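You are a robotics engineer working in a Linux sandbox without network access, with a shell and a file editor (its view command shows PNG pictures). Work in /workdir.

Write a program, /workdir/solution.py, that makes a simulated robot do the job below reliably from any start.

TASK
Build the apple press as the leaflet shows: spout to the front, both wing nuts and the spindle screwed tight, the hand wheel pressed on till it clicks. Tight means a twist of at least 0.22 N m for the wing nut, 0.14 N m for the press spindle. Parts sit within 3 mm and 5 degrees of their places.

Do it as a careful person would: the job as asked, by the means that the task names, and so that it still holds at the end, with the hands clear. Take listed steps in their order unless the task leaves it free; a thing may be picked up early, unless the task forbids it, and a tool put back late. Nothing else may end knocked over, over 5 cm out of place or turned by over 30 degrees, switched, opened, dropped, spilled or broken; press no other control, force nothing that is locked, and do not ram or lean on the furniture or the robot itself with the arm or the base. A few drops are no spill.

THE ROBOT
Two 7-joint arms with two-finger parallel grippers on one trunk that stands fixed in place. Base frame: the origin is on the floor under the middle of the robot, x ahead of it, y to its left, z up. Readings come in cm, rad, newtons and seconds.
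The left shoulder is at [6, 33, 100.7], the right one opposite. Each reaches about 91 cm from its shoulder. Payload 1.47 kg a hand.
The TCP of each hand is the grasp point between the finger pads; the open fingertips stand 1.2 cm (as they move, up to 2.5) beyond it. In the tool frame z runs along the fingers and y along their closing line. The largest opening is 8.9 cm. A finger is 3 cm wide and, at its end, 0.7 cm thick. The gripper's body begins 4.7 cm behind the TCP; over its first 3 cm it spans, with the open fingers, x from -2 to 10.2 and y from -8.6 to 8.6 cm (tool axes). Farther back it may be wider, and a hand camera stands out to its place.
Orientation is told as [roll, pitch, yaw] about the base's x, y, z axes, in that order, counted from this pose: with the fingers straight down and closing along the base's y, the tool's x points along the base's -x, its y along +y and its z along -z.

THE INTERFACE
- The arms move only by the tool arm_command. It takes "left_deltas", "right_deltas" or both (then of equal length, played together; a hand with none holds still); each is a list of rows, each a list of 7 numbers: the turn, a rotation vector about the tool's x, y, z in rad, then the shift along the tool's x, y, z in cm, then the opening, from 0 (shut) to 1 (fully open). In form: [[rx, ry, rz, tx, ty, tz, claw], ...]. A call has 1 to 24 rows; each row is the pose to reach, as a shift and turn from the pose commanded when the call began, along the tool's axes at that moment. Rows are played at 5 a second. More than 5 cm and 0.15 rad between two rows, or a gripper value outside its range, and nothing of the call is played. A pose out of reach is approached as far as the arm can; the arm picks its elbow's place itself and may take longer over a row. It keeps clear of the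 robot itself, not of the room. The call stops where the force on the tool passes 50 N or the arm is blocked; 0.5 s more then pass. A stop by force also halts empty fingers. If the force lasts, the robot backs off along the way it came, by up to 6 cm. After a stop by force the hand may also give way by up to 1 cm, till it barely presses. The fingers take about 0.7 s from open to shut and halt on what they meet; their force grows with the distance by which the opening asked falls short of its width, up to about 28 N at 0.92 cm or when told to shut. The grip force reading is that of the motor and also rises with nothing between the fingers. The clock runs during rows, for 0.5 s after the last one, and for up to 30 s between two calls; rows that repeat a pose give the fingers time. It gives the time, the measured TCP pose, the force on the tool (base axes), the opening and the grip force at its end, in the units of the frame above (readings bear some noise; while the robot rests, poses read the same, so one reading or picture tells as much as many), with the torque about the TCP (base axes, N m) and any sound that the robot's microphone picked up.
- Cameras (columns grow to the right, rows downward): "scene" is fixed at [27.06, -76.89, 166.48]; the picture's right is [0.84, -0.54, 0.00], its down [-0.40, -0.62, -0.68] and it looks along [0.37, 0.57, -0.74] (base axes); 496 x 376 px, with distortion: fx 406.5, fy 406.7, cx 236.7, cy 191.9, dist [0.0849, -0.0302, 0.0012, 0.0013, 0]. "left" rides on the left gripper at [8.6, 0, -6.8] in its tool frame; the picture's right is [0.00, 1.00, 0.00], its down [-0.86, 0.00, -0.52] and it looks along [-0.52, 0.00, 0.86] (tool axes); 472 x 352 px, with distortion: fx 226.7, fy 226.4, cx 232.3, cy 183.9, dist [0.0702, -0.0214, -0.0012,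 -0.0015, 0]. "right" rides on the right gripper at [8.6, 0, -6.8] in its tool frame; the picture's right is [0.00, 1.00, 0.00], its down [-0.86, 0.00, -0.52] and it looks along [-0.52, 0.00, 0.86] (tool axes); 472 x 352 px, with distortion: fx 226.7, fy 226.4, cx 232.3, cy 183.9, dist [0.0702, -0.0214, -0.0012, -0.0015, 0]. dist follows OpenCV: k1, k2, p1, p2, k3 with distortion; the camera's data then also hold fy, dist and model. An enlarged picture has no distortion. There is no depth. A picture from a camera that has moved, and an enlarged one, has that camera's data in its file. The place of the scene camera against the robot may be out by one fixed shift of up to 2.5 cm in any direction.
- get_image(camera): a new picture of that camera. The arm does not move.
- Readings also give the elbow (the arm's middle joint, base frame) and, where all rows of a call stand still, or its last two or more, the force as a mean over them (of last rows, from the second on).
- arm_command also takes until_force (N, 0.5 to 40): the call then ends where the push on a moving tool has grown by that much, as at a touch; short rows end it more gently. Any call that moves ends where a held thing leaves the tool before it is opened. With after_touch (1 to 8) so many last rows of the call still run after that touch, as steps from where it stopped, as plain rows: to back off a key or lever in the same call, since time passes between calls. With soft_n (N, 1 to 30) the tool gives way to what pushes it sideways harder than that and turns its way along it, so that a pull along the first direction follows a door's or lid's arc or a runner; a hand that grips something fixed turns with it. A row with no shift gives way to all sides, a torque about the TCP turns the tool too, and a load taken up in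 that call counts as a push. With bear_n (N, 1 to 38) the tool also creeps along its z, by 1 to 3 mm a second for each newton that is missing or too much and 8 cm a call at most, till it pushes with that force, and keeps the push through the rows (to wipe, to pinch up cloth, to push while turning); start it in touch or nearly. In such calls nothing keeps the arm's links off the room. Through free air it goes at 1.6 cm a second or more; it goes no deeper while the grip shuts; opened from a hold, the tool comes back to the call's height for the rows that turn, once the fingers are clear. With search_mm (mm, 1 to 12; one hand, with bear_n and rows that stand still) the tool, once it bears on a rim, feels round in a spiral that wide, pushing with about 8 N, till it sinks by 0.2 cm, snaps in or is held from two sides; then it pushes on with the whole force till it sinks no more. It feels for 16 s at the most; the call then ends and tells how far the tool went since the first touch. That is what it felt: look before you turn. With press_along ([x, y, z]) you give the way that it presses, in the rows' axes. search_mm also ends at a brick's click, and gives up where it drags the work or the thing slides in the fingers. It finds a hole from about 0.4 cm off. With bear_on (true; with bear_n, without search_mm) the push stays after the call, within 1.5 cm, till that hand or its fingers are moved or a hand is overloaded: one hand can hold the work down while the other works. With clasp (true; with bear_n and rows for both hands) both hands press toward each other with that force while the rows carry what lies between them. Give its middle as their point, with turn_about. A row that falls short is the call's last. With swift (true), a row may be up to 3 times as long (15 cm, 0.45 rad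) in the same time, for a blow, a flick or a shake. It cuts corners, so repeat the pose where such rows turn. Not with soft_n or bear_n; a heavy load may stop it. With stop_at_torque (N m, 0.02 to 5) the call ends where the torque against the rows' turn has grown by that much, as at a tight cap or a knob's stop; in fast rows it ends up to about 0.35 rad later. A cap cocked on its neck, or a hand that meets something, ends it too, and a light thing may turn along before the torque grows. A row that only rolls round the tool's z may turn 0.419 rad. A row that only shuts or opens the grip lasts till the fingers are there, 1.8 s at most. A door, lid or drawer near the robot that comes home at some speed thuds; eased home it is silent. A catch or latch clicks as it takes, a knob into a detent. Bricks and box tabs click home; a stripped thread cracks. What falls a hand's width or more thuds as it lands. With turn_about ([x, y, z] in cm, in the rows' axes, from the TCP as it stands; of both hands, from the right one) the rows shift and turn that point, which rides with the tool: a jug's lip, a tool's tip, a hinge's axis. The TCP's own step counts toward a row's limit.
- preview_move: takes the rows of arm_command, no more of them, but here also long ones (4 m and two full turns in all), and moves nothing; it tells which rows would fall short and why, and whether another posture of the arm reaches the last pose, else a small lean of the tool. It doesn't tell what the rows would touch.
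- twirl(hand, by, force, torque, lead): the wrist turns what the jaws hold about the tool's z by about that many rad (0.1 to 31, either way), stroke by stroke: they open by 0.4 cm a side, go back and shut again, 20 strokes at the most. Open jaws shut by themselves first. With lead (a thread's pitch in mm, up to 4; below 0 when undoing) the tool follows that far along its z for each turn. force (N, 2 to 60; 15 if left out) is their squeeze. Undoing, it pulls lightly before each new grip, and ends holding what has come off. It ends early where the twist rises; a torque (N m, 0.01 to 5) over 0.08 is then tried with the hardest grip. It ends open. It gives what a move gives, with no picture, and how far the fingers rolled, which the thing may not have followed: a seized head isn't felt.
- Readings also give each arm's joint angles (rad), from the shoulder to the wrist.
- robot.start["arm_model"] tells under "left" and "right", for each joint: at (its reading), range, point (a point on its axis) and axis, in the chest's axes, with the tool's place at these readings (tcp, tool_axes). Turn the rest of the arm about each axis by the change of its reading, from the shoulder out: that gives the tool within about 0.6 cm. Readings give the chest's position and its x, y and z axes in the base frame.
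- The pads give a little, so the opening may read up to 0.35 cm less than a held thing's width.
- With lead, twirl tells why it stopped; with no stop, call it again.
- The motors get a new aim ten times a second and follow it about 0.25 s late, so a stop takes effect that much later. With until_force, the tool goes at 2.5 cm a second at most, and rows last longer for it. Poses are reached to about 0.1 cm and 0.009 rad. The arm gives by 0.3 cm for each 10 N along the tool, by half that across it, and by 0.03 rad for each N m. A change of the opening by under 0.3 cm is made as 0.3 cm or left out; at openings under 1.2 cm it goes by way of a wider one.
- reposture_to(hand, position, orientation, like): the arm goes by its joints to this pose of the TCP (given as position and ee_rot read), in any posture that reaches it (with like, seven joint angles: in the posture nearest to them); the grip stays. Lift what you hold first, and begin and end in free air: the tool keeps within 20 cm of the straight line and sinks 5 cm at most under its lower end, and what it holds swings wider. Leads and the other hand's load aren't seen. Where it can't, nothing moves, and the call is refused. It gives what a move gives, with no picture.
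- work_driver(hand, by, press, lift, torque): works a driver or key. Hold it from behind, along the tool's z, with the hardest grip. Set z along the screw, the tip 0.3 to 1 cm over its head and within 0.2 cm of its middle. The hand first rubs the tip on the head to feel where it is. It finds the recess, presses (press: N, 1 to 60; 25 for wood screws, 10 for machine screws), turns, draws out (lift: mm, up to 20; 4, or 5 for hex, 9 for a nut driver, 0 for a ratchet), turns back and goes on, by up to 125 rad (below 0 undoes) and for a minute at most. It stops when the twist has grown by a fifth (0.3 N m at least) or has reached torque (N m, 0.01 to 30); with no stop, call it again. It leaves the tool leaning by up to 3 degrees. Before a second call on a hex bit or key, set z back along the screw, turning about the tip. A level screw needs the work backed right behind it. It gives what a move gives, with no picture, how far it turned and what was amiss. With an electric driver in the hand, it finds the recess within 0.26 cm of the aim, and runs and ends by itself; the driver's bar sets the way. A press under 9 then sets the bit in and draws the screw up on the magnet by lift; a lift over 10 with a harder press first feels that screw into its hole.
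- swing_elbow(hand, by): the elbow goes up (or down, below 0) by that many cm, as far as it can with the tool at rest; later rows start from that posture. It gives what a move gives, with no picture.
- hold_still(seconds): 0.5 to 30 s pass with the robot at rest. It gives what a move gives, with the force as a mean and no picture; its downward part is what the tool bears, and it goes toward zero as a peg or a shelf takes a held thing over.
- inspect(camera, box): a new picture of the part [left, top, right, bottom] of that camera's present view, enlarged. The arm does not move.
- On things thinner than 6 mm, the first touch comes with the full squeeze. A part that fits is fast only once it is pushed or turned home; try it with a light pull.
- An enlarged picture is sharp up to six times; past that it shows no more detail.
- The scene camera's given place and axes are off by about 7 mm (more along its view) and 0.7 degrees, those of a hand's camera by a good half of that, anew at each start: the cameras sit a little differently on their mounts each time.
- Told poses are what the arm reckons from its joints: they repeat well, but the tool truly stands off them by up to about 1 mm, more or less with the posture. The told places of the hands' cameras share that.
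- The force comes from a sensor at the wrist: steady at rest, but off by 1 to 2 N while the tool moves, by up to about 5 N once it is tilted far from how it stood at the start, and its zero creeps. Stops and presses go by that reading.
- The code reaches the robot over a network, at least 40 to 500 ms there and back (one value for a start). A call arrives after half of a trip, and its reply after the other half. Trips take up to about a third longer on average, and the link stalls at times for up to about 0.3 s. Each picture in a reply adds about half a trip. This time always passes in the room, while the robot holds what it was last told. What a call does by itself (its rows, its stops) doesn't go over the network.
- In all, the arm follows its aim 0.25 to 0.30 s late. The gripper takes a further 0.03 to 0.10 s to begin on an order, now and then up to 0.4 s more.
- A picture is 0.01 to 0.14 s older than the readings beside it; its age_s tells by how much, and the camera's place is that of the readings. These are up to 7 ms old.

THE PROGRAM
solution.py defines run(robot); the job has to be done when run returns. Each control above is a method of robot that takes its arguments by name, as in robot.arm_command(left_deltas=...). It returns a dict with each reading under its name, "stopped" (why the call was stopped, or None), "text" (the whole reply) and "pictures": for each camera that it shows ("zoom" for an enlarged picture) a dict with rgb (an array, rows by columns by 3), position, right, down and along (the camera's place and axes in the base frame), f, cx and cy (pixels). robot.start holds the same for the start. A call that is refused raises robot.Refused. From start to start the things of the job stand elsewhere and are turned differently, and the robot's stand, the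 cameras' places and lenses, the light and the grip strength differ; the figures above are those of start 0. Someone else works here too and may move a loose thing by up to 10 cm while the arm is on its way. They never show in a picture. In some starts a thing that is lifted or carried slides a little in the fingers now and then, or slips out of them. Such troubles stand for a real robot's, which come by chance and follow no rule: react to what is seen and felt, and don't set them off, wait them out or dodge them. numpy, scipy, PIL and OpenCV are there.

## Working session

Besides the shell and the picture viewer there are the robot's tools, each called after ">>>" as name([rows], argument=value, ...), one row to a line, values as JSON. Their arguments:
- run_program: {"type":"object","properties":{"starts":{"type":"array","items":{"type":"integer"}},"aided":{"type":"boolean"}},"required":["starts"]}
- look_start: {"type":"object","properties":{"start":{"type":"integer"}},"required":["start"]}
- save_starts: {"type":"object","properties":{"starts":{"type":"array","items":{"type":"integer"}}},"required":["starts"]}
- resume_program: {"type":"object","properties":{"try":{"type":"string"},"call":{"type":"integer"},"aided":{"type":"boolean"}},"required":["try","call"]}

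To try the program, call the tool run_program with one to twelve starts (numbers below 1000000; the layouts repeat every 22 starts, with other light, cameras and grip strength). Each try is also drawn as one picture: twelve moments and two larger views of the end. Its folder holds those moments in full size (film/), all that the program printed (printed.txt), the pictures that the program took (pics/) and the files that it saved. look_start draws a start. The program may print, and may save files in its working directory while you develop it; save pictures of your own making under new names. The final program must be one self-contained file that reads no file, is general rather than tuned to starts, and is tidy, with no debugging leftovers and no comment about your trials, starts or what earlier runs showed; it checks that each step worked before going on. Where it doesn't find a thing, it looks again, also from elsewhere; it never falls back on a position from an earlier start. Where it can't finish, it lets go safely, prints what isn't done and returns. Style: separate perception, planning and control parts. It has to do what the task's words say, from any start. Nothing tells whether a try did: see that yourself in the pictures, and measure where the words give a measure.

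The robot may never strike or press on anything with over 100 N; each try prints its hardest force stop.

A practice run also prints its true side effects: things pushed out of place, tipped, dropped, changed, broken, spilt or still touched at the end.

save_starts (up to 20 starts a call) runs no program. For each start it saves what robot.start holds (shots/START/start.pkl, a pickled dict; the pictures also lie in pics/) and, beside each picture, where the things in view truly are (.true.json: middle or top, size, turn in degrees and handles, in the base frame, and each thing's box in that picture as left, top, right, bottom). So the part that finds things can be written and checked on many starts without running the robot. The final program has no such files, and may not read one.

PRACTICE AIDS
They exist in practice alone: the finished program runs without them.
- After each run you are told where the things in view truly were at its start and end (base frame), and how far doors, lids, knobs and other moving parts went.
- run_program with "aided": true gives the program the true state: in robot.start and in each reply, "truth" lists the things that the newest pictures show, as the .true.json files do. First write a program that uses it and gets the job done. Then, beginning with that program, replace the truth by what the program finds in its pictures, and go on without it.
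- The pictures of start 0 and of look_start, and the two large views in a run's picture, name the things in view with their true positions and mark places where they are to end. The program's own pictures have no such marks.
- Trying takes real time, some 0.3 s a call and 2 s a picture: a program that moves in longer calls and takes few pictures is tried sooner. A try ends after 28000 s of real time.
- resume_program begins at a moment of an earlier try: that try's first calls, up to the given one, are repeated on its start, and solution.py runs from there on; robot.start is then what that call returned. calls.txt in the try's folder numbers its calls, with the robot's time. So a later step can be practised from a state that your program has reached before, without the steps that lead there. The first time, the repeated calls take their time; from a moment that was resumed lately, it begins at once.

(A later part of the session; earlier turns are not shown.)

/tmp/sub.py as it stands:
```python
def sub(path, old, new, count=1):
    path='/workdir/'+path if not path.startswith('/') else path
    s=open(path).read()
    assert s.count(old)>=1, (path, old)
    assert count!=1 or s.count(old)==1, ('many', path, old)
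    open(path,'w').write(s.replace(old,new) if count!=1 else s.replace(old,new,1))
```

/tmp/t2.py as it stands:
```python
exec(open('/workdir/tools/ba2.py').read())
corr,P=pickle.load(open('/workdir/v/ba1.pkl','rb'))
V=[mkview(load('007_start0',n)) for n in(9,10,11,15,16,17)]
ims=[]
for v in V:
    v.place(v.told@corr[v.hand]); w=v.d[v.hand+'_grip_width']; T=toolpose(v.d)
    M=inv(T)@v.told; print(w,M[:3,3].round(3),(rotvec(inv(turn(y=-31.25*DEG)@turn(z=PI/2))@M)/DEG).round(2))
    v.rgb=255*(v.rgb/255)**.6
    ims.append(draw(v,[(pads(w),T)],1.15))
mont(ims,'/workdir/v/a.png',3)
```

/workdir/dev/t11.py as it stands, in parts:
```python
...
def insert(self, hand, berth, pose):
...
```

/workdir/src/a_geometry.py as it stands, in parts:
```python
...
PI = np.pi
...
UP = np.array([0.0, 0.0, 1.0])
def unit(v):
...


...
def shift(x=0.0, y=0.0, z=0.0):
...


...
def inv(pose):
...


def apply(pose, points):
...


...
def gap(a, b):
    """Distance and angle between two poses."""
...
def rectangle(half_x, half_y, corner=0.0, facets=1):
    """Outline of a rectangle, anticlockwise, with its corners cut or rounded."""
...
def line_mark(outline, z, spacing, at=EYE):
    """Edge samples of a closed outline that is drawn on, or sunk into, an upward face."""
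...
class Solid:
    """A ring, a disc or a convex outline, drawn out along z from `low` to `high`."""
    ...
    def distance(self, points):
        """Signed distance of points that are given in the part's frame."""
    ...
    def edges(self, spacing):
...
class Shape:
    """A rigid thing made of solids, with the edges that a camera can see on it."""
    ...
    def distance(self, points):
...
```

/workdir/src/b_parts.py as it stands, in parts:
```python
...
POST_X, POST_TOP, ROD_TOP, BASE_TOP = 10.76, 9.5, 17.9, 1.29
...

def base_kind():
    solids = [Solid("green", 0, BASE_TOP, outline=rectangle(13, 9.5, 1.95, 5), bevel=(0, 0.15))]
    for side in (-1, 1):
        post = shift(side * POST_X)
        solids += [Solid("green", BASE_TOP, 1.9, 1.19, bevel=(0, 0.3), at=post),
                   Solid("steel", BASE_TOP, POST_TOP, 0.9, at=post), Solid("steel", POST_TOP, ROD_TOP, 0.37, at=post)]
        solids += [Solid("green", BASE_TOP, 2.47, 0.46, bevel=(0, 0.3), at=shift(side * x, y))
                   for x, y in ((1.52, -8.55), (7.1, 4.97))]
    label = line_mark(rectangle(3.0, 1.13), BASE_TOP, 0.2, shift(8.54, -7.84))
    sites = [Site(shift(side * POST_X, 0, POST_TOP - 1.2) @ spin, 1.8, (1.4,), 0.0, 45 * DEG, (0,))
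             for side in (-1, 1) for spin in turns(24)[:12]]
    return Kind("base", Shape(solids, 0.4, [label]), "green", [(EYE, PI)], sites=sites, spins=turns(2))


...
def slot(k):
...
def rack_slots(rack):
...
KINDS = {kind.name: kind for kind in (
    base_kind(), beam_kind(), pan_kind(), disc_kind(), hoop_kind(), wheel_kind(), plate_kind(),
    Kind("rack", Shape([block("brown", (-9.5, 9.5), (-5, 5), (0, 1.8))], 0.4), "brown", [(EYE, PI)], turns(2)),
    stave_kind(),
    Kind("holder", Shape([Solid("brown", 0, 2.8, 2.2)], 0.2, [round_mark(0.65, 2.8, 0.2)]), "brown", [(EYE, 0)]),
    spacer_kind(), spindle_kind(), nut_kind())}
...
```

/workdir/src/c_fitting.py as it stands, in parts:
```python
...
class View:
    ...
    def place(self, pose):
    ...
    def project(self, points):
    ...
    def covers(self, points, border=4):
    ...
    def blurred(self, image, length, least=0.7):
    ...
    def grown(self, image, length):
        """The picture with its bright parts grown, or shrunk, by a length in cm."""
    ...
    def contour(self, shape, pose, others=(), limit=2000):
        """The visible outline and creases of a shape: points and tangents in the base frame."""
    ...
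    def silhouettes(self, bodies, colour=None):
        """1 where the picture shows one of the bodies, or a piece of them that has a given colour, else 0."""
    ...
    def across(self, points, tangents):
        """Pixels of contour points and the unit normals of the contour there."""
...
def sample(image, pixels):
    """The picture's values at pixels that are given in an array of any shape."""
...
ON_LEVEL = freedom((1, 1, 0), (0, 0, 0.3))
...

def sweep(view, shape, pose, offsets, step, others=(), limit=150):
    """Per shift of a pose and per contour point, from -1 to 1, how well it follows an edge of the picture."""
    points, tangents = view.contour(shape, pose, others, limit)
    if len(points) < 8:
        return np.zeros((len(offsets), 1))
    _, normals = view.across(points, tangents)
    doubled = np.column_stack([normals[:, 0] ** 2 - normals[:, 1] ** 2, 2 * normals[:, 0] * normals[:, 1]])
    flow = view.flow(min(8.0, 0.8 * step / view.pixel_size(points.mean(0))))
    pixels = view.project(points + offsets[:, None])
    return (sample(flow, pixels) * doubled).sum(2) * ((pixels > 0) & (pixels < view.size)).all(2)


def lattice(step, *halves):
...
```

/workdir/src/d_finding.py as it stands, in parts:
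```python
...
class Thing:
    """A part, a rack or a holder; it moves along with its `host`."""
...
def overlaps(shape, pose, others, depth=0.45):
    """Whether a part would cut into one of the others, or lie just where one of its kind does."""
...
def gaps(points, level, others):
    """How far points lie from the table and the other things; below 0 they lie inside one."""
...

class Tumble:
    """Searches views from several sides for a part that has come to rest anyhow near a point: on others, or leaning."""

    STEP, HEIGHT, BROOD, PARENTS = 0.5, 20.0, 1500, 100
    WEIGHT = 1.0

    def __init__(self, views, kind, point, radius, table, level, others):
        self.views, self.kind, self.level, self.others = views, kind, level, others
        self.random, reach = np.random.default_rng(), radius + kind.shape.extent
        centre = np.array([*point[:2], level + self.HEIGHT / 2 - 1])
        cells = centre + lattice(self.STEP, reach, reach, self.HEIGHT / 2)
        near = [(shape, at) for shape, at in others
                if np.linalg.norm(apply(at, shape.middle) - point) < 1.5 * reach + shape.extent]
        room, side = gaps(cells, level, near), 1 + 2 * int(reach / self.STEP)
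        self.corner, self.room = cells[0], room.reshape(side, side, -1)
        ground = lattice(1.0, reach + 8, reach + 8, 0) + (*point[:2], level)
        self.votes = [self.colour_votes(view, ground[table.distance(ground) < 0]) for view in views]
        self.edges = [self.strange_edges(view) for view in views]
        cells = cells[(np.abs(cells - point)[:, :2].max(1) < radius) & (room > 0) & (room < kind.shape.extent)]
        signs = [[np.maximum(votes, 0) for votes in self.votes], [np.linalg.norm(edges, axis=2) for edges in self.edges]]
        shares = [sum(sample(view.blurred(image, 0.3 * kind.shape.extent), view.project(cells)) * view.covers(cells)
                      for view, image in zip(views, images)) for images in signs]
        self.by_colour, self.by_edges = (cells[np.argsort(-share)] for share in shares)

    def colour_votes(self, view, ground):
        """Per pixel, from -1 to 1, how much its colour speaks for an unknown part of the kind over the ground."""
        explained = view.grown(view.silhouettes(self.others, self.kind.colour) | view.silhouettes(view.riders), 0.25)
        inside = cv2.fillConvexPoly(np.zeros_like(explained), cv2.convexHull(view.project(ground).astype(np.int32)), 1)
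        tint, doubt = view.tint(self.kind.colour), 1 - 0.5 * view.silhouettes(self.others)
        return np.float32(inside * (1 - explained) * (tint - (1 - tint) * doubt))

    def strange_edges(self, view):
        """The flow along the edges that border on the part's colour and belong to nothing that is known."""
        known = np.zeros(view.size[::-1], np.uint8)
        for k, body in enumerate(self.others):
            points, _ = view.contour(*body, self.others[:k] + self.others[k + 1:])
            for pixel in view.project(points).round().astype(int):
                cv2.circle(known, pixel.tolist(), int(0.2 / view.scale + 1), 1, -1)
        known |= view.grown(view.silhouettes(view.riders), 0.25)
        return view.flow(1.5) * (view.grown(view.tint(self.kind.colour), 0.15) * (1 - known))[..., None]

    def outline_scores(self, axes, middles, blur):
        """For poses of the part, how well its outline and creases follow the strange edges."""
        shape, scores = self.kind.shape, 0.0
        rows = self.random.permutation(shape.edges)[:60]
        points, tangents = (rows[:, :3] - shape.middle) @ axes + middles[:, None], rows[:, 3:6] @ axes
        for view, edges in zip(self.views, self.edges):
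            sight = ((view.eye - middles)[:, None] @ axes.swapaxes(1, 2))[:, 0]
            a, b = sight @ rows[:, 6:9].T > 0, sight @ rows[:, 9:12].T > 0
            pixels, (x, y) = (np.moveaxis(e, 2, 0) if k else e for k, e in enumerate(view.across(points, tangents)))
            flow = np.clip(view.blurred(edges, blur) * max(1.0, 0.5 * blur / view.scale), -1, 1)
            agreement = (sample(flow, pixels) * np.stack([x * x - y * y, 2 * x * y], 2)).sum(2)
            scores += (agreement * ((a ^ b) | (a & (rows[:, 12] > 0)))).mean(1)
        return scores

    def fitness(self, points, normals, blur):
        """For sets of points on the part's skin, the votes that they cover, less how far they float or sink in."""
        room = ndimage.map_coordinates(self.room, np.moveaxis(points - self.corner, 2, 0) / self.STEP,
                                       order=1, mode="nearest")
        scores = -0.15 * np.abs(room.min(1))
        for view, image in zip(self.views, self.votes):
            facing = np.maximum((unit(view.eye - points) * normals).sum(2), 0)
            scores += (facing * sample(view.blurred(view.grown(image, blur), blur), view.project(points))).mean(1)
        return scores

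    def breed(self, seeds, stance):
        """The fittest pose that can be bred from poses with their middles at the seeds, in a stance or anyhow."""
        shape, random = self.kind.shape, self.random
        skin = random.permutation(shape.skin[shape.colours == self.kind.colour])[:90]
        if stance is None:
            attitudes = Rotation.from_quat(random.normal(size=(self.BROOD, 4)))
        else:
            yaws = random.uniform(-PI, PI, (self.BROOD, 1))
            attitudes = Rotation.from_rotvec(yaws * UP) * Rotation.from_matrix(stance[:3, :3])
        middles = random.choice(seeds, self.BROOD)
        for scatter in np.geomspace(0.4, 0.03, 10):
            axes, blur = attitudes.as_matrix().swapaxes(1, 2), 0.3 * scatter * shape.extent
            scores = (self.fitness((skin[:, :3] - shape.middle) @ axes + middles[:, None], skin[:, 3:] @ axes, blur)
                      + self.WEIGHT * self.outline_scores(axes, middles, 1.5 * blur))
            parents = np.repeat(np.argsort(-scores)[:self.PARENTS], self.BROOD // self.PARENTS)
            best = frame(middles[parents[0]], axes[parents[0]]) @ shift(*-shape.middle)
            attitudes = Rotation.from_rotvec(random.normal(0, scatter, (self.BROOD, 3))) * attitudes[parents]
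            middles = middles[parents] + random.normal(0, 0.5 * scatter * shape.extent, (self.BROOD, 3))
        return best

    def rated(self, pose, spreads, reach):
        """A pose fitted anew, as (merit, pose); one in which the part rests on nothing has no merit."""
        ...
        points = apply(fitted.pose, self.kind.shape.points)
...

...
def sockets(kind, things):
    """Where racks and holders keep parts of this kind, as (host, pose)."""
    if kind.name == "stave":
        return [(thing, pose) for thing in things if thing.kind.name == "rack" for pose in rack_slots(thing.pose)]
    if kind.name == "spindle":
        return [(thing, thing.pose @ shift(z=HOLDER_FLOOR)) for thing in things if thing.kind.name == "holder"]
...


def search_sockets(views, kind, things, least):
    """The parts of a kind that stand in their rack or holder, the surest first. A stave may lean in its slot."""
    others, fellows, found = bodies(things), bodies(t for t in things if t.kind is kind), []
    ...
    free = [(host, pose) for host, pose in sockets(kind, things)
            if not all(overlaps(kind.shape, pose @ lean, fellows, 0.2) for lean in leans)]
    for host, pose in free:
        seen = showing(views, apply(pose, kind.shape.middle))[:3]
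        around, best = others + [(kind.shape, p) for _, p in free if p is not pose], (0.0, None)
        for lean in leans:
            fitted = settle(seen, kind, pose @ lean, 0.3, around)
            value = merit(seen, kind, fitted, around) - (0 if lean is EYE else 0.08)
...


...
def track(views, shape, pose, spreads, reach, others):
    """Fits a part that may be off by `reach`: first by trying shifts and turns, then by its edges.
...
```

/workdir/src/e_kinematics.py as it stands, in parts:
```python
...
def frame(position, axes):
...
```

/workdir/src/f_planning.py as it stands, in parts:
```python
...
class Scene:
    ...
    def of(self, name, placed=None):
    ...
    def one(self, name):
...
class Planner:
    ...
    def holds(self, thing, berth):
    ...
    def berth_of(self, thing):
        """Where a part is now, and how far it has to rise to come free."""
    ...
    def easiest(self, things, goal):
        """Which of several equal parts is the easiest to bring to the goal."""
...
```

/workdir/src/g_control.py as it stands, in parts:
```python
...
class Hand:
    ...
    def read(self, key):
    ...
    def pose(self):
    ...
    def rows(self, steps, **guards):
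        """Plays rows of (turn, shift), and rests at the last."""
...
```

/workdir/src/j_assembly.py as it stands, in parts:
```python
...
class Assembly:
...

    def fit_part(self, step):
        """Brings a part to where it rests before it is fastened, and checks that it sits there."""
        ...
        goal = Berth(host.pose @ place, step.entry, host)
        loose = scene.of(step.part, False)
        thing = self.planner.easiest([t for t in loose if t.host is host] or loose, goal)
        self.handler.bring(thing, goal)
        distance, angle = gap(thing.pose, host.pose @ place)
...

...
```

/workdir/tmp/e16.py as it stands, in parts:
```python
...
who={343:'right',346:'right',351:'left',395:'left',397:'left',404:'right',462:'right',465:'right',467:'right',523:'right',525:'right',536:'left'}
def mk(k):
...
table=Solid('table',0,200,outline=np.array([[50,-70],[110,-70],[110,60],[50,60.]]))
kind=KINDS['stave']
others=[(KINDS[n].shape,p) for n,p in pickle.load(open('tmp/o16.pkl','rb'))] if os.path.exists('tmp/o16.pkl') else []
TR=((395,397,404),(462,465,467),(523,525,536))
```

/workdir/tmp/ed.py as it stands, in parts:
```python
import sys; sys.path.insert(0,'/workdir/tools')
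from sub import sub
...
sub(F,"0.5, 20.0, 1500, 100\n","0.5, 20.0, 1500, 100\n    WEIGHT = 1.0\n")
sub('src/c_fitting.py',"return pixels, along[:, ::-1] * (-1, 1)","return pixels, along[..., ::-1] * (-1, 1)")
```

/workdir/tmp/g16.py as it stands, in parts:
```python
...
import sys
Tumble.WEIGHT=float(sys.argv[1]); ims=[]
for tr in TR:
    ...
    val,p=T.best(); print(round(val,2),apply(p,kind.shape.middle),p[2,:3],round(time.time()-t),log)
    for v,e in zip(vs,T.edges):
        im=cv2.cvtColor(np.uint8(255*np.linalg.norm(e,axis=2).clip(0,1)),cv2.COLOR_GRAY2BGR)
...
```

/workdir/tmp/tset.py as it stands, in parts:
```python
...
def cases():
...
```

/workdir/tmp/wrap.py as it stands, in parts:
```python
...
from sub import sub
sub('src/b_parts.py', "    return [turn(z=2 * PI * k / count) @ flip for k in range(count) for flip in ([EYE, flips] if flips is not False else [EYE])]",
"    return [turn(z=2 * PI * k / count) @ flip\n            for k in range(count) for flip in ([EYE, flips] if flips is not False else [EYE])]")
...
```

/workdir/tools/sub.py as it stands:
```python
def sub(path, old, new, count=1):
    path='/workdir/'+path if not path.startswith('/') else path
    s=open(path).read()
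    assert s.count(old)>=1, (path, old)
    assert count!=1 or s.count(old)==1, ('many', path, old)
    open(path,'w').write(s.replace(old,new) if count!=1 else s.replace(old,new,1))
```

View /workdir/tmp/m16.png

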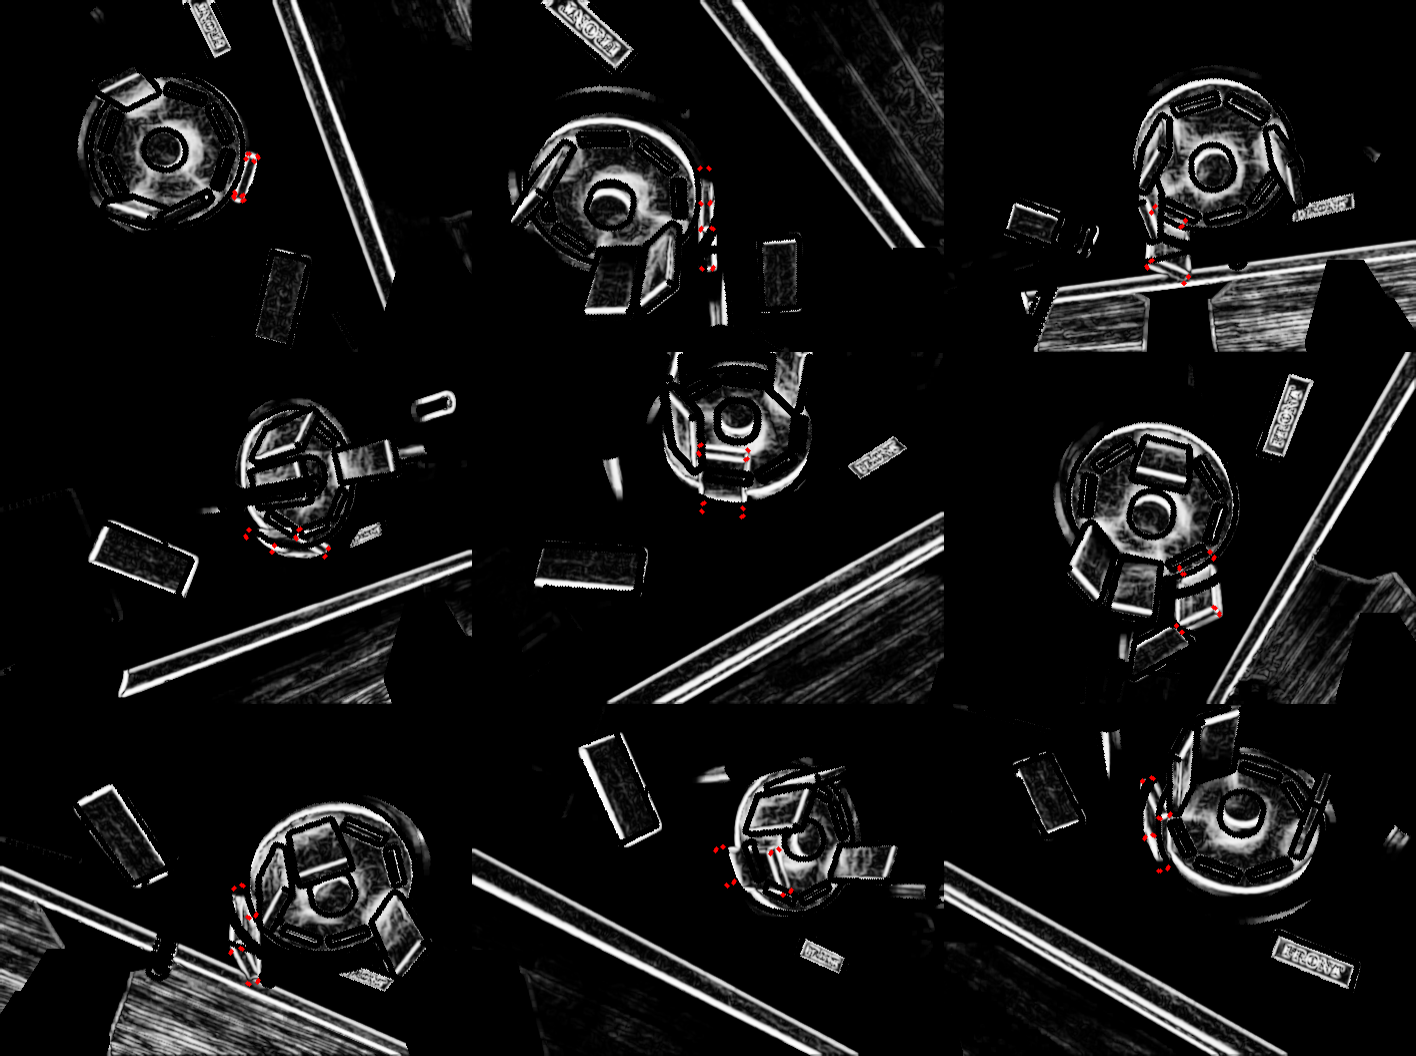

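```bash
cd /workdir; python3 - <<'E'
import sys,re; sys.path.insert(0,'/workdir/tools')
from sub import sub
F='/workdir/src/d_finding.py'
s=open(F).read()
a=s.index('class Tumble:'); b=s.index('    def rated(self')
new='''class Tumble:
    """Searches views from several sides for a part that has come to rest anyhow near a point: on others, or leaning."""

    STEP, HEIGHT, BROOD, PARENTS = 0.5, 20.0, 1500, 100

    def __init__(self, views, kind, point, radius, table, level, others):
        self.views, self.kind, self.level, self.others = views, kind, level, others
        self.random, reach = np.random.default_rng(), radius + kind.shape.extent
        centre = np.array([*point[:2], level + self.HEIGHT / 2 - 1])
        cells = centre + lattice(self.STEP, reach, reach, self.HEIGHT / 2)
        near = [(shape, at) for shape, at in others
                if np.linalg.norm(apply(at, shape.middle) - point) < 1.5 * reach + shape.extent]
        room, side = gaps(cells, level, near), 1 + 2 * int(reach / self.STEP)
        self.corner, self.room = cells[0], room.reshape(side, side, -1)
        ground = lattice(1.0, reach + 8, reach + 8, 0) + (*point[:2], level)
        self.signs, self._maps = [self.signs_in(view, ground[table.distance(ground) < 0]) for view in views], {}
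        cells = cells[(np.abs(cells - point)[:, :2].max(1) < radius) & (room > 0) & (room < kind.shape.extent)]
        strengths = [np.dstack([np.maximum(votes, 0), np.linalg.norm(flow, axis=2)]) for votes, flow in self.signs]
        shares = sum(sample(view.blurred(image, 0.3 * kind.shape.extent), view.project(cells)) * view.covers(cells)[:, None]
                     for view, image in zip(views, strengths))
        self.by_colour, self.by_edges = cells[np.argsort(-shares.T)]

    def signs_in(self, view, ground):
        """What speaks for an unknown part of the kind over the ground, per pixel.

        Gives votes from -1 to 1 for the colour, and the flow of the sharp edges that belong to nothing known.
        """
        labels = [(LABEL, at) for shape, at in self.others if shape is KINDS["base"].shape]
        blind, outlines = view.grown(view.silhouettes(view.riders + labels), 0.25), np.zeros(view.size[::-1], np.uint8)
        inside = cv2.fillConvexPoly(np.zeros_like(blind), cv2.convexHull(view.project(ground).astype(np.int32)), 1)
        for k, body in enumerate(self.others):
            for pixel in view.project(view.contour(*body, self.others[:k] + self.others[k + 1:])[0]).round():
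                cv2.circle(outlines, pixel.astype(int).tolist(), int(0.2 / view.scale + 1), 1, -1)
        explained = view.grown(view.silhouettes(self.others, self.kind.colour), 0.25)
        tint, doubt, flow = view.tint(self.kind.colour), 1 - 0.5 * view.silhouettes(self.others), view.flow(1.5)
        votes = inside * (1 - blind) * (1 - explained) * (tint - (1 - tint) * doubt)
        strange = inside * (1 - blind) * (1 - outlines) * view.grown(tint, 0.15) * (flow ** 2).sum(2)
        return np.float32(votes), np.float32(flow * strange[..., None])

    def maps(self, blur):
        """Per view, the signs spread over a length."""
        if blur not in self._maps:
            self._maps[blur] = [(view.blurred(view.grown(votes, blur), blur),
                                 np.clip(view.blurred(flow, 1.5 * blur) * max(1.0, 0.75 * blur / view.scale), -1, 1))
                                for view, (votes, flow) in zip(self.views, self.signs)]
        return self._maps[blur]

    def fitness(self, axes, middles, skin, edges, blur):
        """Per pose, the votes that the skin covers and the flow that the edges follow, less how far it floats or sinks in."""
        points, corners = ((rows[:, :3] - self.kind.shape.middle) @ axes + middles[:, None] for rows in (skin, edges))
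        room = ndimage.map_coordinates(self.room, np.moveaxis(points - self.corner, 2, 0) / self.STEP,
                                       order=1, mode="nearest")
        scores, tangents = -0.15 * np.abs(room.min(1)), edges[:, 3:6] @ axes
        for view, (votes, flow) in zip(self.views, self.maps(blur)):
            sight = (axes @ unit(view.eye - middles)[..., None])[..., 0]
            scores += (np.maximum(sight @ skin[:, 3:].T, 0) * sample(votes, view.project(points))).mean(1)
            a, b = sight @ edges[:, 6:9].T > 0, sight @ edges[:, 9:12].T > 0
            pixels, normals = view.across(corners, tangents)
            scores += ((sample(flow, pixels) * doubled(normals)).sum(2) * ((a ^ b) | (a & (edges[:, 12] > 0)))).mean(1)
        return scores

    def breed(self, seeds, stance):
        """The fittest pose that can be bred from poses with their middles at the seeds, in a stance or anyhow."""
        shape, random = self.kind.shape, self.random
        skin = random.permutation(shape.skin[shape.colours == self.kind.colour])[:90]
        if stance is None:
            attitudes = Rotation.from_quat(random.normal(size=(self.BROOD, 4)))
        else:
            yaws = random.uniform(-PI, PI, (self.BROOD, 1))
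            attitudes = Rotation.from_rotvec(yaws * UP) * Rotation.from_matrix(stance[:3, :3])
        middles = random.choice(seeds, self.BROOD)
        for scatter in np.geomspace(0.4, 0.03, 10):
            axes = attitudes.as_matrix().swapaxes(1, 2)
            scores = self.fitness(axes, middles, skin, random.permutation(shape.edges)[:70], 0.3 * scatter * shape.extent)
            parents = np.repeat(np.argsort(-scores)[:self.PARENTS], self.BROOD // self.PARENTS)
            best = frame(middles[parents[0]], axes[parents[0]]) @ shift(*-shape.middle)
            attitudes = Rotation.from_rotvec(random.normal(0, scatter, (self.BROOD, 3))) * attitudes[parents]
            middles = middles[parents] + random.normal(0, 0.5 * scatter * shape.extent, (self.BROOD, 3))
        return best

'''
open(F,'w').write(s[:a]+new+s[b:])
C='src/c_fitting.py'
sub(C,'''    doubled = np.column_stack([normals[:, 0] ** 2 - normals[:, 1] ** 2, 2 * normals[:, 0] * normals[:, 1]])
''','')
sub(C,"(sample(flow, pixels) * doubled).sum(2)","(sample(flow, pixels) * doubled(normals)).sum(2)")
sub(C,'''def sweep(view''','''def doubled(directions):
    """Directions in the picture with their angles doubled, so that opposite ones come out alike."""
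    x, y = directions[..., 0], directions[..., 1]
    return np.stack([x * x - y * y, 2 * x * y], -1)


def sweep(view''')
B='src/b_parts.py'
sub(B,'''def base_kind():
''','''LABEL = Shape([Solid("label", BASE_TOP - 0.1, BASE_TOP, outline=rectangle(3.0, 1.13) + (8.54, -7.84))], 0.4)


def base_kind():
''')
sub(B,"label = line_mark(rectangle(3.0, 1.13), BASE_TOP, 0.2, shift(8.54, -7.84))","label = line_mark(LABEL.solids[0].outline, BASE_TOP, 0.2)")
E
grep -n -A12 "^def line_mark" src/*.py; grep -n -A14 "^class Solid" src/a_geometry.py; sed -i 's/zip(vs,T.edges)/zip(vs,[s[1] for s in T.signs])/; s/Tumble.WEIGHT=float(sys.argv\[1\]); //' tmp/g16.py
cat > tmp/trun.py <<'E'
exec(open('tmp/tset.py').read())
part=int(sys.argv[1])
for i,(name,*args) in enumerate(cases()):
    if i%2!=part: continue
    t=time.time(); val,p=Tumble(args[0],args[1],args[2],12,*args[3:]).best()
    print(name,args[1].name,round(val,2),apply(p,args[1].shape.middle).round(1),p[2,:3].round(2),round(time.time()-t),flush=True)
E
time python3 tmp/g16.py
```

```text
src/a_geometry.py:124:def line_mark(outline, z, spacing, at=EYE):
src/a_geometry.py-125-    """Edge samples of a closed outline that is drawn on, or sunk into, an upward face."""
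src/a_geometry.py-126-    corners = np.column_stack([outline, np.full(len(outline), z)])
src/a_geometry.py-127-    rows = [edge_rows(spread(a, b, spacing), unit(b - a), UP, UP, True)
src/a_geometry.py-128-            for a, b in zip(corners, np.roll(corners, -1, axis=0))]
src/a_geometry.py-129-    return moved_rows(at, np.vstack(rows))
src/a_geometry.py-130-
src/a_geometry.py-131-
src/a_geometry.py-132-def round_mark(radius, z, spacing, at=EYE):
src/a_geometry.py-133-    around = np.pad(polygon(1.0, max(20, int(2 * PI * radius / spacing))), ((0, 0), (0, 1)))
src/a_geometry.py-134-    return moved_rows(at, edge_rows(around * radius + UP * z, np.cross(UP, around), UP, UP, True))
src/a_geometry.py-135-
src/a_geometry.py-136-
137:class Solid:
138-    """A ring, a disc or a convex outline, drawn out along z from `low` to `high`."""
139-
140-    def __init__(self, colour, low, high, radius=None, bore=0.0, outline=None, bevel=(0.0, 0.0), at=EYE):
141-        self.colour, self.low, self.high, self.bore, self.bevel = colour, low, high, bore, bevel
142-        self.at, self.back, self.round = at, inv(at), outline is None
143-        self.outline = polygon(radius, 72) if self.round else np.asarray(outline, float)
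144-        sides = unit(np.roll(self.outline, -1, axis=0) - self.outline)
145-        self.normals = np.column_stack([sides[:, 1], -sides[:, 0]])
146-        self.offsets = (self.normals * self.outline).sum(1)
147-        self.radius = np.linalg.norm(self.outline, axis=1).max()
148-        self.middle = apply(at, (0, 0, (low + high) / 2))
149-        self.extent = np.hypot(self.radius, (high - low) / 2)
150-        self.corners = apply(at, [(*p, z) for p in thinned(self.outline, 24) for z in (low, high)])
151-
0.9 [58.916 -7.602 79.502] [ 0.002 -0.001  1.   ] 22 [0.1, 0.4, 0.5, 1.6, 3.7, 0.5, 0.5, 3.5, 4.0, 2.4, 0.7, 1.5, 0.7, 1.5, 3.6, 1.3, 1.8, 1.5, 1.7, 0.1, 3.2, 0.5, 0.9]
0.83 [58.993 -7.6   79.409] [-0.001  0.002  1.   ] 20 [2.0, 0.4, 0.3, 1.8, 0.3, 1.2, 1.2, 2.2, 0.9, 1.9, 1.5, 2.0, 1.4, 0.3, 1.0, 1.1, 0.4, 1.7, 0.5, 0.3, 1.4, 1.0, 1.6]
0.83 [58.971 -7.575 79.469] [ 0.003 -0.005  1.   ] 22 [0.4, 1.6, 0.7, 0.5, 1.4, 0.8, 0.9, 1.1, 1.7, 1.3, 1.1, 0.5, 0.7, 2.2, 0.3, 0.3, 0.7, 1.6, 0.6, 0.7, 2.0, 0.6, 0.3]
real	1m5.411s
user	1m5.193s
sys	0m0.188s
```

```bash
cd /workdir; (python3 tmp/trun.py 0 > tmp/t0.txt 2>&1 & python3 tmp/trun.py 1 > tmp/t1.txt 2>&1; wait); sort tmp/t0.txt tmp/t1.txt; cat dev/t11.py; cat dev/t2.py; cat res.sh
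```

```text
046_296 stave 0.9 [73.1 21.2 74.4] [-0.  1.  0.] 22
046_327 stave 0.97 [57.9 14.7 76.4] [ 0.  1. -0.] 23
046_349 stave 0.97 [64.1 19.8 75.9] [-0.   -0.93  0.36] 22
047_475 stave 0.91 [57.9 20.7 77.3] [0.   0.94 0.33] 22
048_298 stave 0.78 [54.5  6.9 75.5] [-0.    0.97 -0.23] 25
048_329 stave 0.92 [59.9 21.  77.6] [ 1.  0. -0.] 23
049_298 stave 0.84 [58.8  6.8 76.9] [ 0.95 -0.   -0.32] 24
049_329 stave 0.77 [64.4 15.7 75.7] [-0.   -0.96 -0.28] 22
050_298 stave 0.78 [55.1  8.5 76. ] [-0.    0.93 -0.37] 25
050_329 stave 0.87 [57.  16.1 77.3] [-0.   -0.96  0.27] 23
050_651 stave 0.92 [55.5 12.5 76.3] [0. 1. 0.] 23
051_start44_474 hoop 0.95 [ 85.3 -52.9  74.8] [-0.  0.  1.] 34
051_start44_650 nut 0.73 [ 59.6 -35.9  74.9] [0.28 0.96 0.  ] 26
051_start46_180 disc 0.89 [ 88.1 -35.9  75.5] [-0.   -0.01  1.  ] 29
051_start48_447 plate 0.87 [74.4  2.5 77.1] [-0.  0.  1.] 28
052_start53_671 spindle 0.53 [ 59.5 -32.6  75.3] [-0.03 -1.    0.01] 30
053_670 nut 0.78 [ 60.  -36.7  75.1] [ 0.01 -0.05  1.  ] 27
14_223 pan 0.81 [66.5 -5.  77.3] [-0.09  0.05  1.  ] 53
14_265 pan 0.78 [66.5 -4.9 77.2] [-0.08  0.07  0.99] 58
14_314 pan 0.83 [66.5 -5.  77.2] [-0.09  0.07  0.99] 58
14_367 pan 0.82 [66.7 -4.9 77.3] [-0.09  0.03  1.  ] 60
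14_407 pan 0.81 [66.5 -4.9 77.2] [-0.08  0.06  0.99] 68
14_455 pan 0.83 [66.5 -4.9 77.2] [-0.09  0.07  0.99] 68
DROPS = {'pan': [(1.0, 3.5, 6)], 'disc': [(2.0, -2.5, 3.0), (0, -3, 3)], 'hoop': [(1.5, 1.5, 2.0), (0, 2, 2)], 'plate': [(2.0, -2.0, 2.0), (0, -2, 2)]}
_insert = Handler.insert
def insert(self, hand, berth, pose):
    name = hand.load.kind.name
    if berth.host and name in DROPS:
        for d in DROPS.pop(name):
            try: self.mover.travel(hand, shift(*self.scene.one('base').pose[:3, :3] @ d) @ hand.aim, hand.joints)
            except Lost: raise
            except Trouble as e: say('no drop', e); continue
            say('DROP', name, ps(hand.load.pose))
            hand.open_to(hand.span + 2.2); hand.call('hold_still', seconds=1.5); hand.go(shift(z=1.0) @ hand.aim); hand.shut()
    return _insert(self, hand, berth, pose)
Handler.insert = insert
_call = Hand.call
def call(self, *a, **k):
    try: return _call(self, *a, **k)
    except Lost as e: DROPS.pop(e.thing.kind.name, None); raise
Hand.call = call
MAX_TROUBLES, LAST = 9, 'pressing_plate'
def run(robot):
    robot, st = prepare(robot)
    A = Assembly(robot); m = A.mover; restore(m, st)
    try:
        if not st:
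            m.unfold(); A.lookout.get_bearings(); snapshot(m, 'found')
            for t in A.scene.things: say('have', t.kind.name, ps(t.pose), vs_truth(t))
        taken = []
        for step in A.steps:
            placed = [t for t in A.scene.of(step.part, True) if t not in taken]
            if not placed: break
            goal = A.scene.one(step.host).pose @ step.place if step.host else placed[0].pose
            t = min(placed, key=lambda t: gap(t.pose, goal)[0]); taken.append(t)
            A.fitted[step] = A.finished[step] = t; t.host = A.scene.one(step.host) if step.host else None
        A.go_on(); A.withdraw()
    except (Trouble, SystemExit) as e:
        import traceback; say('END', repr(e), [f.name + ':%d' % f.lineno for f in traceback.extract_tb(e.__traceback__)][-4:])
    print('undone', [s.title for s in A.undone()][:1], 'cpu %.0f' % time.process_time())
#!/bin/bash
# ./res.sh RUN TAG [LAST] [main]  -> solution.py that goes on from a snapshot; prints the call number
cd /workdir
python3 - "$@" <<'P' > dev/_state.py
import sys,pickle,zlib,base64
run,tag=sys.argv[1:3]; last=sys.argv[3] if len(sys.argv)>3 else None
st=pickle.load(open(f'runs/{run}/state_{tag}.pkl','rb'))
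print('STATE = %r\nFIRST, LAST = %r, %r'%(base64.b64encode(zlib.compress(pickle.dumps(st))).decode(),tag,last))
print('resume',run,'call',st['calls'],file=sys.stderr)
P
./build.sh dev/hooks.py ${4:-dev/t2.py} dev/_state.py
```

```bash
cd /workdir; python3 - <<'E'
import sys; sys.path.insert(0,'/workdir/tools')
from sub import sub
F='src/d_finding.py'
sub(F,'''    """Where racks and holders keep parts of this kind, as (host, pose)."""
    if kind.name == "stave":
        return [(thing, pose) for thing in things if thing.kind.name == "rack" for pose in rack_slots(thing.pose)]
''','''    """Where racks and holders keep parts of this kind, or a dropped one may have slid in, as (host, pose)."""
    if kind.name == "stave":
        return ([(thing, pose) for thing in things if thing.kind.name == "rack" for pose in rack_slots(thing.pose)]
                + [(thing, thing.pose @ slot(k)) for thing in things if thing.kind.name == "disc" and thing.placed
                   for k in range(8)])
''')
sub(F,'''    """The parts of a kind that stand in their rack or holder, the surest first. A stave may lean in its slot."""''','''    """The parts of a kind that stand in sockets, the surest first. In a rack they may lean, and hide one another."""''')
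sub(F,'''        around, best = others + [(kind.shape, p) for _, p in free if p is not pose], (0.0, None)
        for lean in leans:
''','''        around, best = others + [(kind.shape, p) for h, p in free if p is not pose and not h.placed], (0.0, None)
        for lean in leans[:1] if host.placed else leans:
''')
sub(F,'''            if not all(overlaps(kind.shape, pose @ lean, fellows, 0.2) for lean in leans)]''','''            if not all(overlaps(kind.shape, pose @ lean, fellows, 0.2) for lean in leans)]''')
J='src/j_assembly.py'
sub(J,'''        loose = scene.of(step.part, False)
        thing = self.planner.easiest([t for t in loose if t.host is host] or loose, goal)
''','''        loose = scene.of(step.part, False)
        thing = self.planner.easiest([t for t in loose if t.host is host or self.is_in_the_way(t)] or loose, goal)
''')
sub(J,'''    def fit_part(self, step):''','''    def is_in_the_way(self, thing):
        """Whether a part has fallen into the middle of the press, and can be taken out."""
        near = np.linalg.norm((thing.middle - self.scene.one("base").pose[:3, 3])[:2]) < POST_X
        return near and self.planner.holds(thing, self.planner.berth_of(thing)).best() is not None

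    def fit_part(self, step):''')
E
cat > tmp/s16.py <<'E'
exec(open('tmp/e16.py').read())
names={id(k.shape):k for k in KINDS.values()}
things=[Thing(names[id(s)],p,placed=names[id(s)].name!='rack') for s,p in others]
for drop in (None,3,5):
  th=[t for i,t in enumerate(things) if i!=drop and t.kind.name!='rack']
  for ks in TR+tuple((k,) for tr in TR for k in tr):
    vs=[mk(k) for k in ks]
    for v,k in zip(vs,ks):
        if who[k]=='right':
            f=track([v],KINDS['base'].shape,others[0][1],ON_LEVEL,0.8,others[1:]); v.place(others[0][1]@inv(f.pose)@v.pose)
    out=[]
    for least in (0.48,0.65):
        r=search_sockets(vs,kind,th,least); out.append([min(range(8),key=lambda k:gap(t.pose,things[2].pose@slot(k))[0]) for t in r])
    print(drop,ks,out)
E
python3 tmp/s16.py; cat dev/hooks.py; ls runs | wc -l; ls runs/05*/state_* | head -40
```

```text
None (395, 397, 404) [[], []]
None (462, 465, 467) [[], []]
None (523, 525, 536) [[], []]
None (395,) [[], []]
None (397,) [[], []]
None (404,) [[0], []]
None (462,) [[], []]
None (465,) [[0, 5], []]
None (467,) [[], []]
None (523,) [[], []]
None (525,) [[], []]
None (536,) [[], []]
3 (395, 397, 404) [[1], [1]]
3 (462, 465, 467) [[1], [1]]
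3 (523, 525, 536) [[1], [1]]
3 (395,) [[1], [1]]
3 (397,) [[1], [1]]
3 (404,) [[1, 0], [1]]
3 (462,) [[1], [1]]
3 (465,) [[1, 5, 0], [1]]
3 (467,) [[1], [1]]
3 (523,) [[1], [1]]
3 (525,) [[1], [1]]
3 (536,) [[1], []]
5 (395, 397, 404) [[6], [6]]
5 (462, 465, 467) [[6], [6]]
5 (523, 525, 536) [[6], [6]]
5 (395,) [[6], [6]]
5 (397,) [[6], [6]]
5 (404,) [[6, 0], [6]]
5 (462,) [[6], [6]]
5 (465,) [[6, 0, 5], [6]]
5 (467,) [[6], [6]]
5 (523,) [[6], [6]]
5 (525,) [[6], [6]]
5 (536,) [[6], [6]]


# ---- development hooks ----
import pickle, time, base64, zlib
np.set_printoptions(suppress=True, linewidth=220, precision=3)
class Dev:
    calls = 0; n = 0; truth = {}; keep = True; log = None; full = None
def say(*a):
    t = ' '.join(str(x) for x in a)
    if Dev.log is None: Dev.log = open('log.txt', 'w')
    Dev.log.write('[%d] %s\n' % (Dev.calls, t)); Dev.log.flush()
class Spy:
    def __init__(s, robot): s._r = robot; s.start = robot.start; s.Refused = robot.Refused; s.note(robot.start)
    def note(s, reply):
        if reply.get('truth'): Dev.truth = reply['truth']
    def __getattr__(s, name):
        f = getattr(s._r, name)
        def g(**k):
            Dev.calls += 1
            try: r = f(**k)
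            except s._r.Refused as e:
                say('REFUSED', name, e); raise
            s.note(r)
            h = k.get('hand') or ('left' if 'left_deltas' in k else 'right' if 'right_deltas' in k else None)
            if h:
                if Dev.full is None: Dev.full = open('full.txt', 'w')
                rows = k.get(h + '_deltas')
                Dev.full.write('[%d] t%.1f %s %s %s -> %s %s w%s F%s T%s g%s\n' % (Dev.calls, r['t'], h[0], name[:4], ('n%d %s' % (len(rows), np.round(rows[-1], 3))) if rows else '', r[h + '_position'], r[h + '_ee_rot'], r[h + '_grip_width'], r[h + '_ft_force'], r[h + '_ft_torque'], r[h + '_gripper_force'])); Dev.full.flush()
            lines = [l for l in r.get('text', '').split('\n') if l and not l.startswith(('left_', 'right_', 'chest', 't:', 'truth')) and 'joints allow a turn' not in l and 'times; it has an f' not in l]
            if lines:
                say(name, {a: b for a, b in k.items() if 'deltas' not in a and a not in ('position', 'orientation', 'like')}, '->', ' | '.join(lines).replace("the force on the tool changed by as much as was asked; the commanded pose now lies on the row's line, as far along as the tool got", 'TOUCH')[:420])
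            return r
        return g
def true_poses(name):
    out = []
    for t in Dev.truth or []:
        if t['name'].split()[-1] == name:
            P = shift(*t['centre'][:2], t['foot_top_z'][0]) @ turn(z=t['yaw'] * DEG)
            out.append((P @ shift(0, 1.6) if name == 'pan' else P, t))
    return out
def vs_truth(thing, pose=None):
    pose = thing.pose if pose is None else pose
    T = true_poses(thing.kind.name)
    if not T: return ''
    mid = apply(pose, thing.kind.shape.middle)
    if thing.kind.name == 'pan': mid = apply(pose, (0, -1.6, 1.2))
    P, t = min(T, key=lambda e: np.linalg.norm(np.array(e[1]['centre']) - mid))
    per = {'disc': 45, 'wheel': 72, 'pan': 360, 'base': 360}.get(thing.kind.name, 180)
    return 'err %s yaw %.1f (true tilt %s)' % (np.round(mid - t['centre'], 2), wrap(yaw_of(pose) / DEG - t['yaw'], per), t.get('tilt'))
def ps(p): return '%s y%.1f t%.1f' % (np.round(p[:3, 3], 2), yaw_of(p) / DEG, tilt_of(p) / DEG)
def dp(a, b):
    return '%s %s' % (np.round(b[:3, 3] - a[:3, 3], 3), np.round(rotvec(b @ inv(a)) / DEG, 2))
def overlay(view, items, tag):
    if not Dev.keep: return
    im = cv2.resize(np.clip(view.rgb[:, :, ::-1], 0, 255).astype('u1'), None, fx=1, fy=1)
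    for sh, po in items:
        P, _ = view.contour(sh, po, [o for o in items if o[1] is not po])
        for x, y in view.project(P): cv2.circle(im, (int(round(x * 16)), int(round(y * 16))), 8, (0, 255, 0), -1, cv2.LINE_AA, 4)
    cv2.putText(im, '%d %s' % (Dev.calls, tag), (3, 14), cv2.FONT_HERSHEY_SIMPLEX, 0.5, (0, 255, 255), 1)
    cv2.imwrite('o%04d_%s.jpg' % (Dev.calls, tag), im, [cv2.IMWRITE_JPEG_QUALITY, 88])
_look = Hand.look
def look(self, *a, **k):
    v = Dev.view = _look(self, *a, **k)
    if Dev.keep:
        pickle.dump(dict(rgb=np.clip(v.rgb / np.float32(self.balance) + .5, 0, 255).astype('u1'), f=v.f, cx=v.centre[0], cy=v.centre[1], tool=self.pose, mount=self.mount, balance=self.balance, width=self.width, distance=v.scale * v.f,
                         things=[(t.kind.name, t.pose, t.placed) for t in Dev.scene.things], truth=Dev.truth), open('v%04d.pkl' % Dev.calls, 'wb'))
    return v
Hand.look = look
_refit = Lookout.refit
def refit(self, hand, thing, *a, **k):
    v, f = _refit(self, hand, thing, *a, **k)
    say('refit', thing.kind.name, 'sup %.2f n%d' % (f.support, f.count), dp(thing.pose, f.pose), vs_truth(thing, f.pose))
    overlay(v, [(thing.kind.shape, f.pose)] + bodies(self.scene.things, [thing]), 'fit_' + thing.kind.name)
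    return v, f
Lookout.refit = refit
_cg = Lookout.check_grasp
def check_grasp(self, hand, *a, **k):
    g = hand.grasp; f = _cg(self, hand, *a, **k)
    say('grasp', hand.load.kind.name, 'sup %.2f n%d' % (f.support, f.count), 'tool-frame', dp(g, hand.grasp), 'w', hand.width, vs_truth(hand.load))
    overlay(Dev.view, bodies(self.scene.things), 'held_' + hand.load.kind.name)
    return f
Lookout.check_grasp = check_grasp
_tr = Mover._travel
def _travel(self, hand, goal, joints, *a):
    c = Dev.calls; _tr(self, hand, goal, joints, *a)
    say('travel', hand.name, np.round(goal[:3, 3], 1), 'calls', Dev.calls - c, 'miss', dp(goal, hand.pose), 'dq %.2f' % np.abs(hand.joints - joints).max())
Mover._travel = _travel
def snapshot(mover, tag):
    sc = mover.scene
    st = dict(level=sc.level, table=sc.table.outline, things=[(t.kind.name, t.pose, t.placed) for t in sc.things], hosts=[sc.things.index(t.host) if t.host in sc.things else None for t in sc.things], calls=Dev.calls,
              hands={n: (h.mount, h.balance, h.claw) for n, h in mover.hands.items()}, start={k: v for k, v in Dev.start.items() if k in ('arm_model', 'chest position', 'chest axes')},
              lens={n: h.lens for n, h in mover.hands.items()}, readings={k: v for k, v in mover.readings.items() if k.startswith(('left_', 'right_'))})
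    pickle.dump(st, open('state_%s.pkl' % tag, 'wb')); say('SNAPSHOT', tag)
STATE = None
def prepare(robot):
    robot = Spy(robot)
    st = pickle.loads(zlib.decompress(base64.b64decode(STATE))) if STATE else None
    if st:
        robot.start = {**st['readings'], **robot.start, **st['start'], 'pictures': {n: {**l, 'rgb': np.zeros((352, 472, 3))} for n, l in st['lens'].items()}}
        Dev.calls = st['calls']
    Dev.start = robot.start
    return robot, st
def restore(mover, st):
    Dev.scene = sc = mover.scene
    if st:
        sc.level, sc.table = st['level'], Solid('table', 0, 200, outline=st['table'])
        sc.things += [Thing(KINDS[k], shift(*p[:3, 3]) @ turn(*rotvec(p)), pl) for k, p, pl in st['things']]
        for t, k in zip(sc.things, st.get('hosts', [])): t.host = None if k is None else sc.things[k]
        for n, h in mover.hands.items(): h.mount, h.balance, h.claw = st['hands'][n]

_pt = Hand.pass_through
def pass_through(self, poses, **k):
    q = self.joints
    try: _pt(self, poses, **k)
    except Trouble:
        say('NOT ARRIVED', self.name, ps(self.pose), dp(self.pose, poses[-1]), 'q0', q, 'q', self.joints, 'ik', self.arm.solve(poses[-1])); raise
Hand.pass_through = pass_through
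def wrapped(cls, name, note):
    f = getattr(cls, name)
    def g(self, *a, **k):
        r = f(self, *a, **k); t = note(self, r, *a, **k)
        if t: say(name, t)
        return r
    setattr(cls, name, g)
def ft(h): return '%s %s' % (h.read("ft_force"), h.read("ft_torque"))
wrapped(Handler, 'lower', lambda s, r, hand, pose, entry: '%s proud %.2f %s %s %s' % (hand.load.kind.name, r, dp(pose, hand.load.pose), ft(hand), vs_truth(hand.load)))
wrapped(Hand, 'seek', lambda s, r, *a: ps(s.load.pose) + ft(s))
wrapped(Lookout, 'sight', lambda s, r, hand, thing, *a, **k: None if r else 'NOT SEEN ' + thing.kind.name)
wrapped(Lookout, 'study', lambda s, r, thing: '%s %s %s' % (thing.kind.name, r, ps(s.scene.things[-1].pose if r else thing.pose)))
wrapped(Lookout, 'look_near', lambda s, r, kind, *a: '%s lacks %d' % (kind.name, s.scene.lacks(kind)))
wrapped(Planner, 'routable', lambda s, m, thing, plan: '%s c%.1f %s w%.1f t%.0f>%.0f %s -> %s %s' % (thing.kind.name, m.cost, m.take.hand, m.take.grip.site.width, 180 - tilt_of(m.take.tool) / DEG, 180 - tilt_of(m.leave.tool) / DEG, ps(m.take.part), ps(m.leave.part), m.target.host and m.target.host.kind.name))
wrapped(Assembly, 'fit_part', lambda s, t, step: 'misfit ' + dp(t.host.pose @ shift(z=step.travel) @ step.place, t.pose))
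_work = Assembly.work_on
def work_on(self, step):
    say('=====', step.title, 'cpu %.0f' % time.process_time())
    try: _work(self, step)
    except Trouble as e:
        import traceback; say('TROUBLE', repr(e), [f.name + ':%d' % f.lineno for f in traceback.extract_tb(e.__traceback__)][-4:])
        Dev.troubles += 1
        if Dev.troubles > MAX_TROUBLES: raise SystemExit
        raise
    snapshot(self.mover, step.title.replace(' ', '_'))
    if step.title.replace(' ', '_') == LAST: raise SystemExit
Assembly.work_on = work_on
Dev.troubles, MAX_TROUBLES, FIRST, LAST = 0, 6, None, None
def rel(base, t):
    p = true_place(t, Dev.scene); return '%s %s y%.1f' % (t.kind.name, np.round((inv(base.pose) @ t.pose)[:2, 3], 2), yaw_of(inv(p) @ t.pose) / DEG)
def true_rel(t):
    B, T = true_poses('base'), true_poses(t.kind.name)
    return np.round((inv(B[0][0]) @ T[0][0])[:2, 3], 2) if B and T else ''
def note_compare(s, r, base, things):
    overlay(Dev.view, bodies(s.scene.things), 'compare')
    return '; '.join('%s true %s' % (rel(base, t), true_rel(t)) for t in things)
wrapped(Lookout, 'compare', note_compare)
wrapped(Handler, 'nudge', lambda s, r, thing, hold, change: '%s %s w%.1f' % (thing.kind.name, hold.hand, hold.grip.site.width))
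_best = Tumble.best
def best(self):
    value, pose = _best(self)
    say('tumble', self.kind.name, '%.2f' % value, ps(pose), apply(pose, self.kind.shape.middle), pose[2, :3], [(t['centre'], t['yaw'], t.get('tilt')) for t in Dev.truth or [] if self.kind.name in t['name'] and t.get('tilt')])
    for k, v in enumerate(self.views): overlay(v, [(self.kind.shape, pose)] + self.others, 'askew%d' % k)
    return value, pose
Tumble.best = best
69
runs/050_start31/state_stave_1.pkl
runs/050_start31/state_stave_2.pkl
runs/050_start31/state_stave_3.pkl
runs/050_start31/state_stave_4.pkl
runs/050_start31/state_stave_5.pkl
runs/051_start44/state_base_within_reach.pkl
runs/051_start44/state_basket_disc.pkl
runs/051_start44/state_basket_hoop.pkl
runs/051_start44/state_cross_beam.pkl
runs/051_start44/state_first_spacer.pkl
runs/051_start44/state_first_wing_nut.pkl
runs/051_start44/state_found.pkl
runs/051_start44/state_juice_pan.pkl
runs/051_start44/state_pressing_plate.pkl
runs/051_start44/state_second_spacer.pkl
runs/051_start44/state_stave_1.pkl
runs/051_start44/state_stave_2.pkl
runs/051_start44/state_stave_3.pkl
runs/051_start44/state_stave_4.pkl
runs/051_start44/state_stave_5.pkl
runs/051_start44/state_stave_6.pkl
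runs/051_start44/state_stave_7.pkl
runs/051_start44/state_stave_8.pkl
runs/051_start46/state_base_within_reach.pkl
runs/051_start46/state_basket_disc.pkl
runs/051_start46/state_basket_hoop.pkl
runs/051_start46/state_cross_beam.pkl
runs/051_start46/state_first_spacer.pkl
runs/051_start46/state_first_wing_nut.pkl
runs/051_start46/state_found.pkl
runs/051_start46/state_hand_wheel.pkl
runs/051_start46/state_juice_pan.pkl
runs/051_start46/state_pressing_plate.pkl
runs/051_start46/state_second_spacer.pkl
runs/051_start46/state_second_wing_nut.pkl
runs/051_start46/state_spindle.pkl
runs/051_start46/state_stave_1.pkl
runs/051_start46/state_stave_2.pkl
runs/051_start46/state_stave_3.pkl
runs/051_start46/state_stave_4.pkl
```

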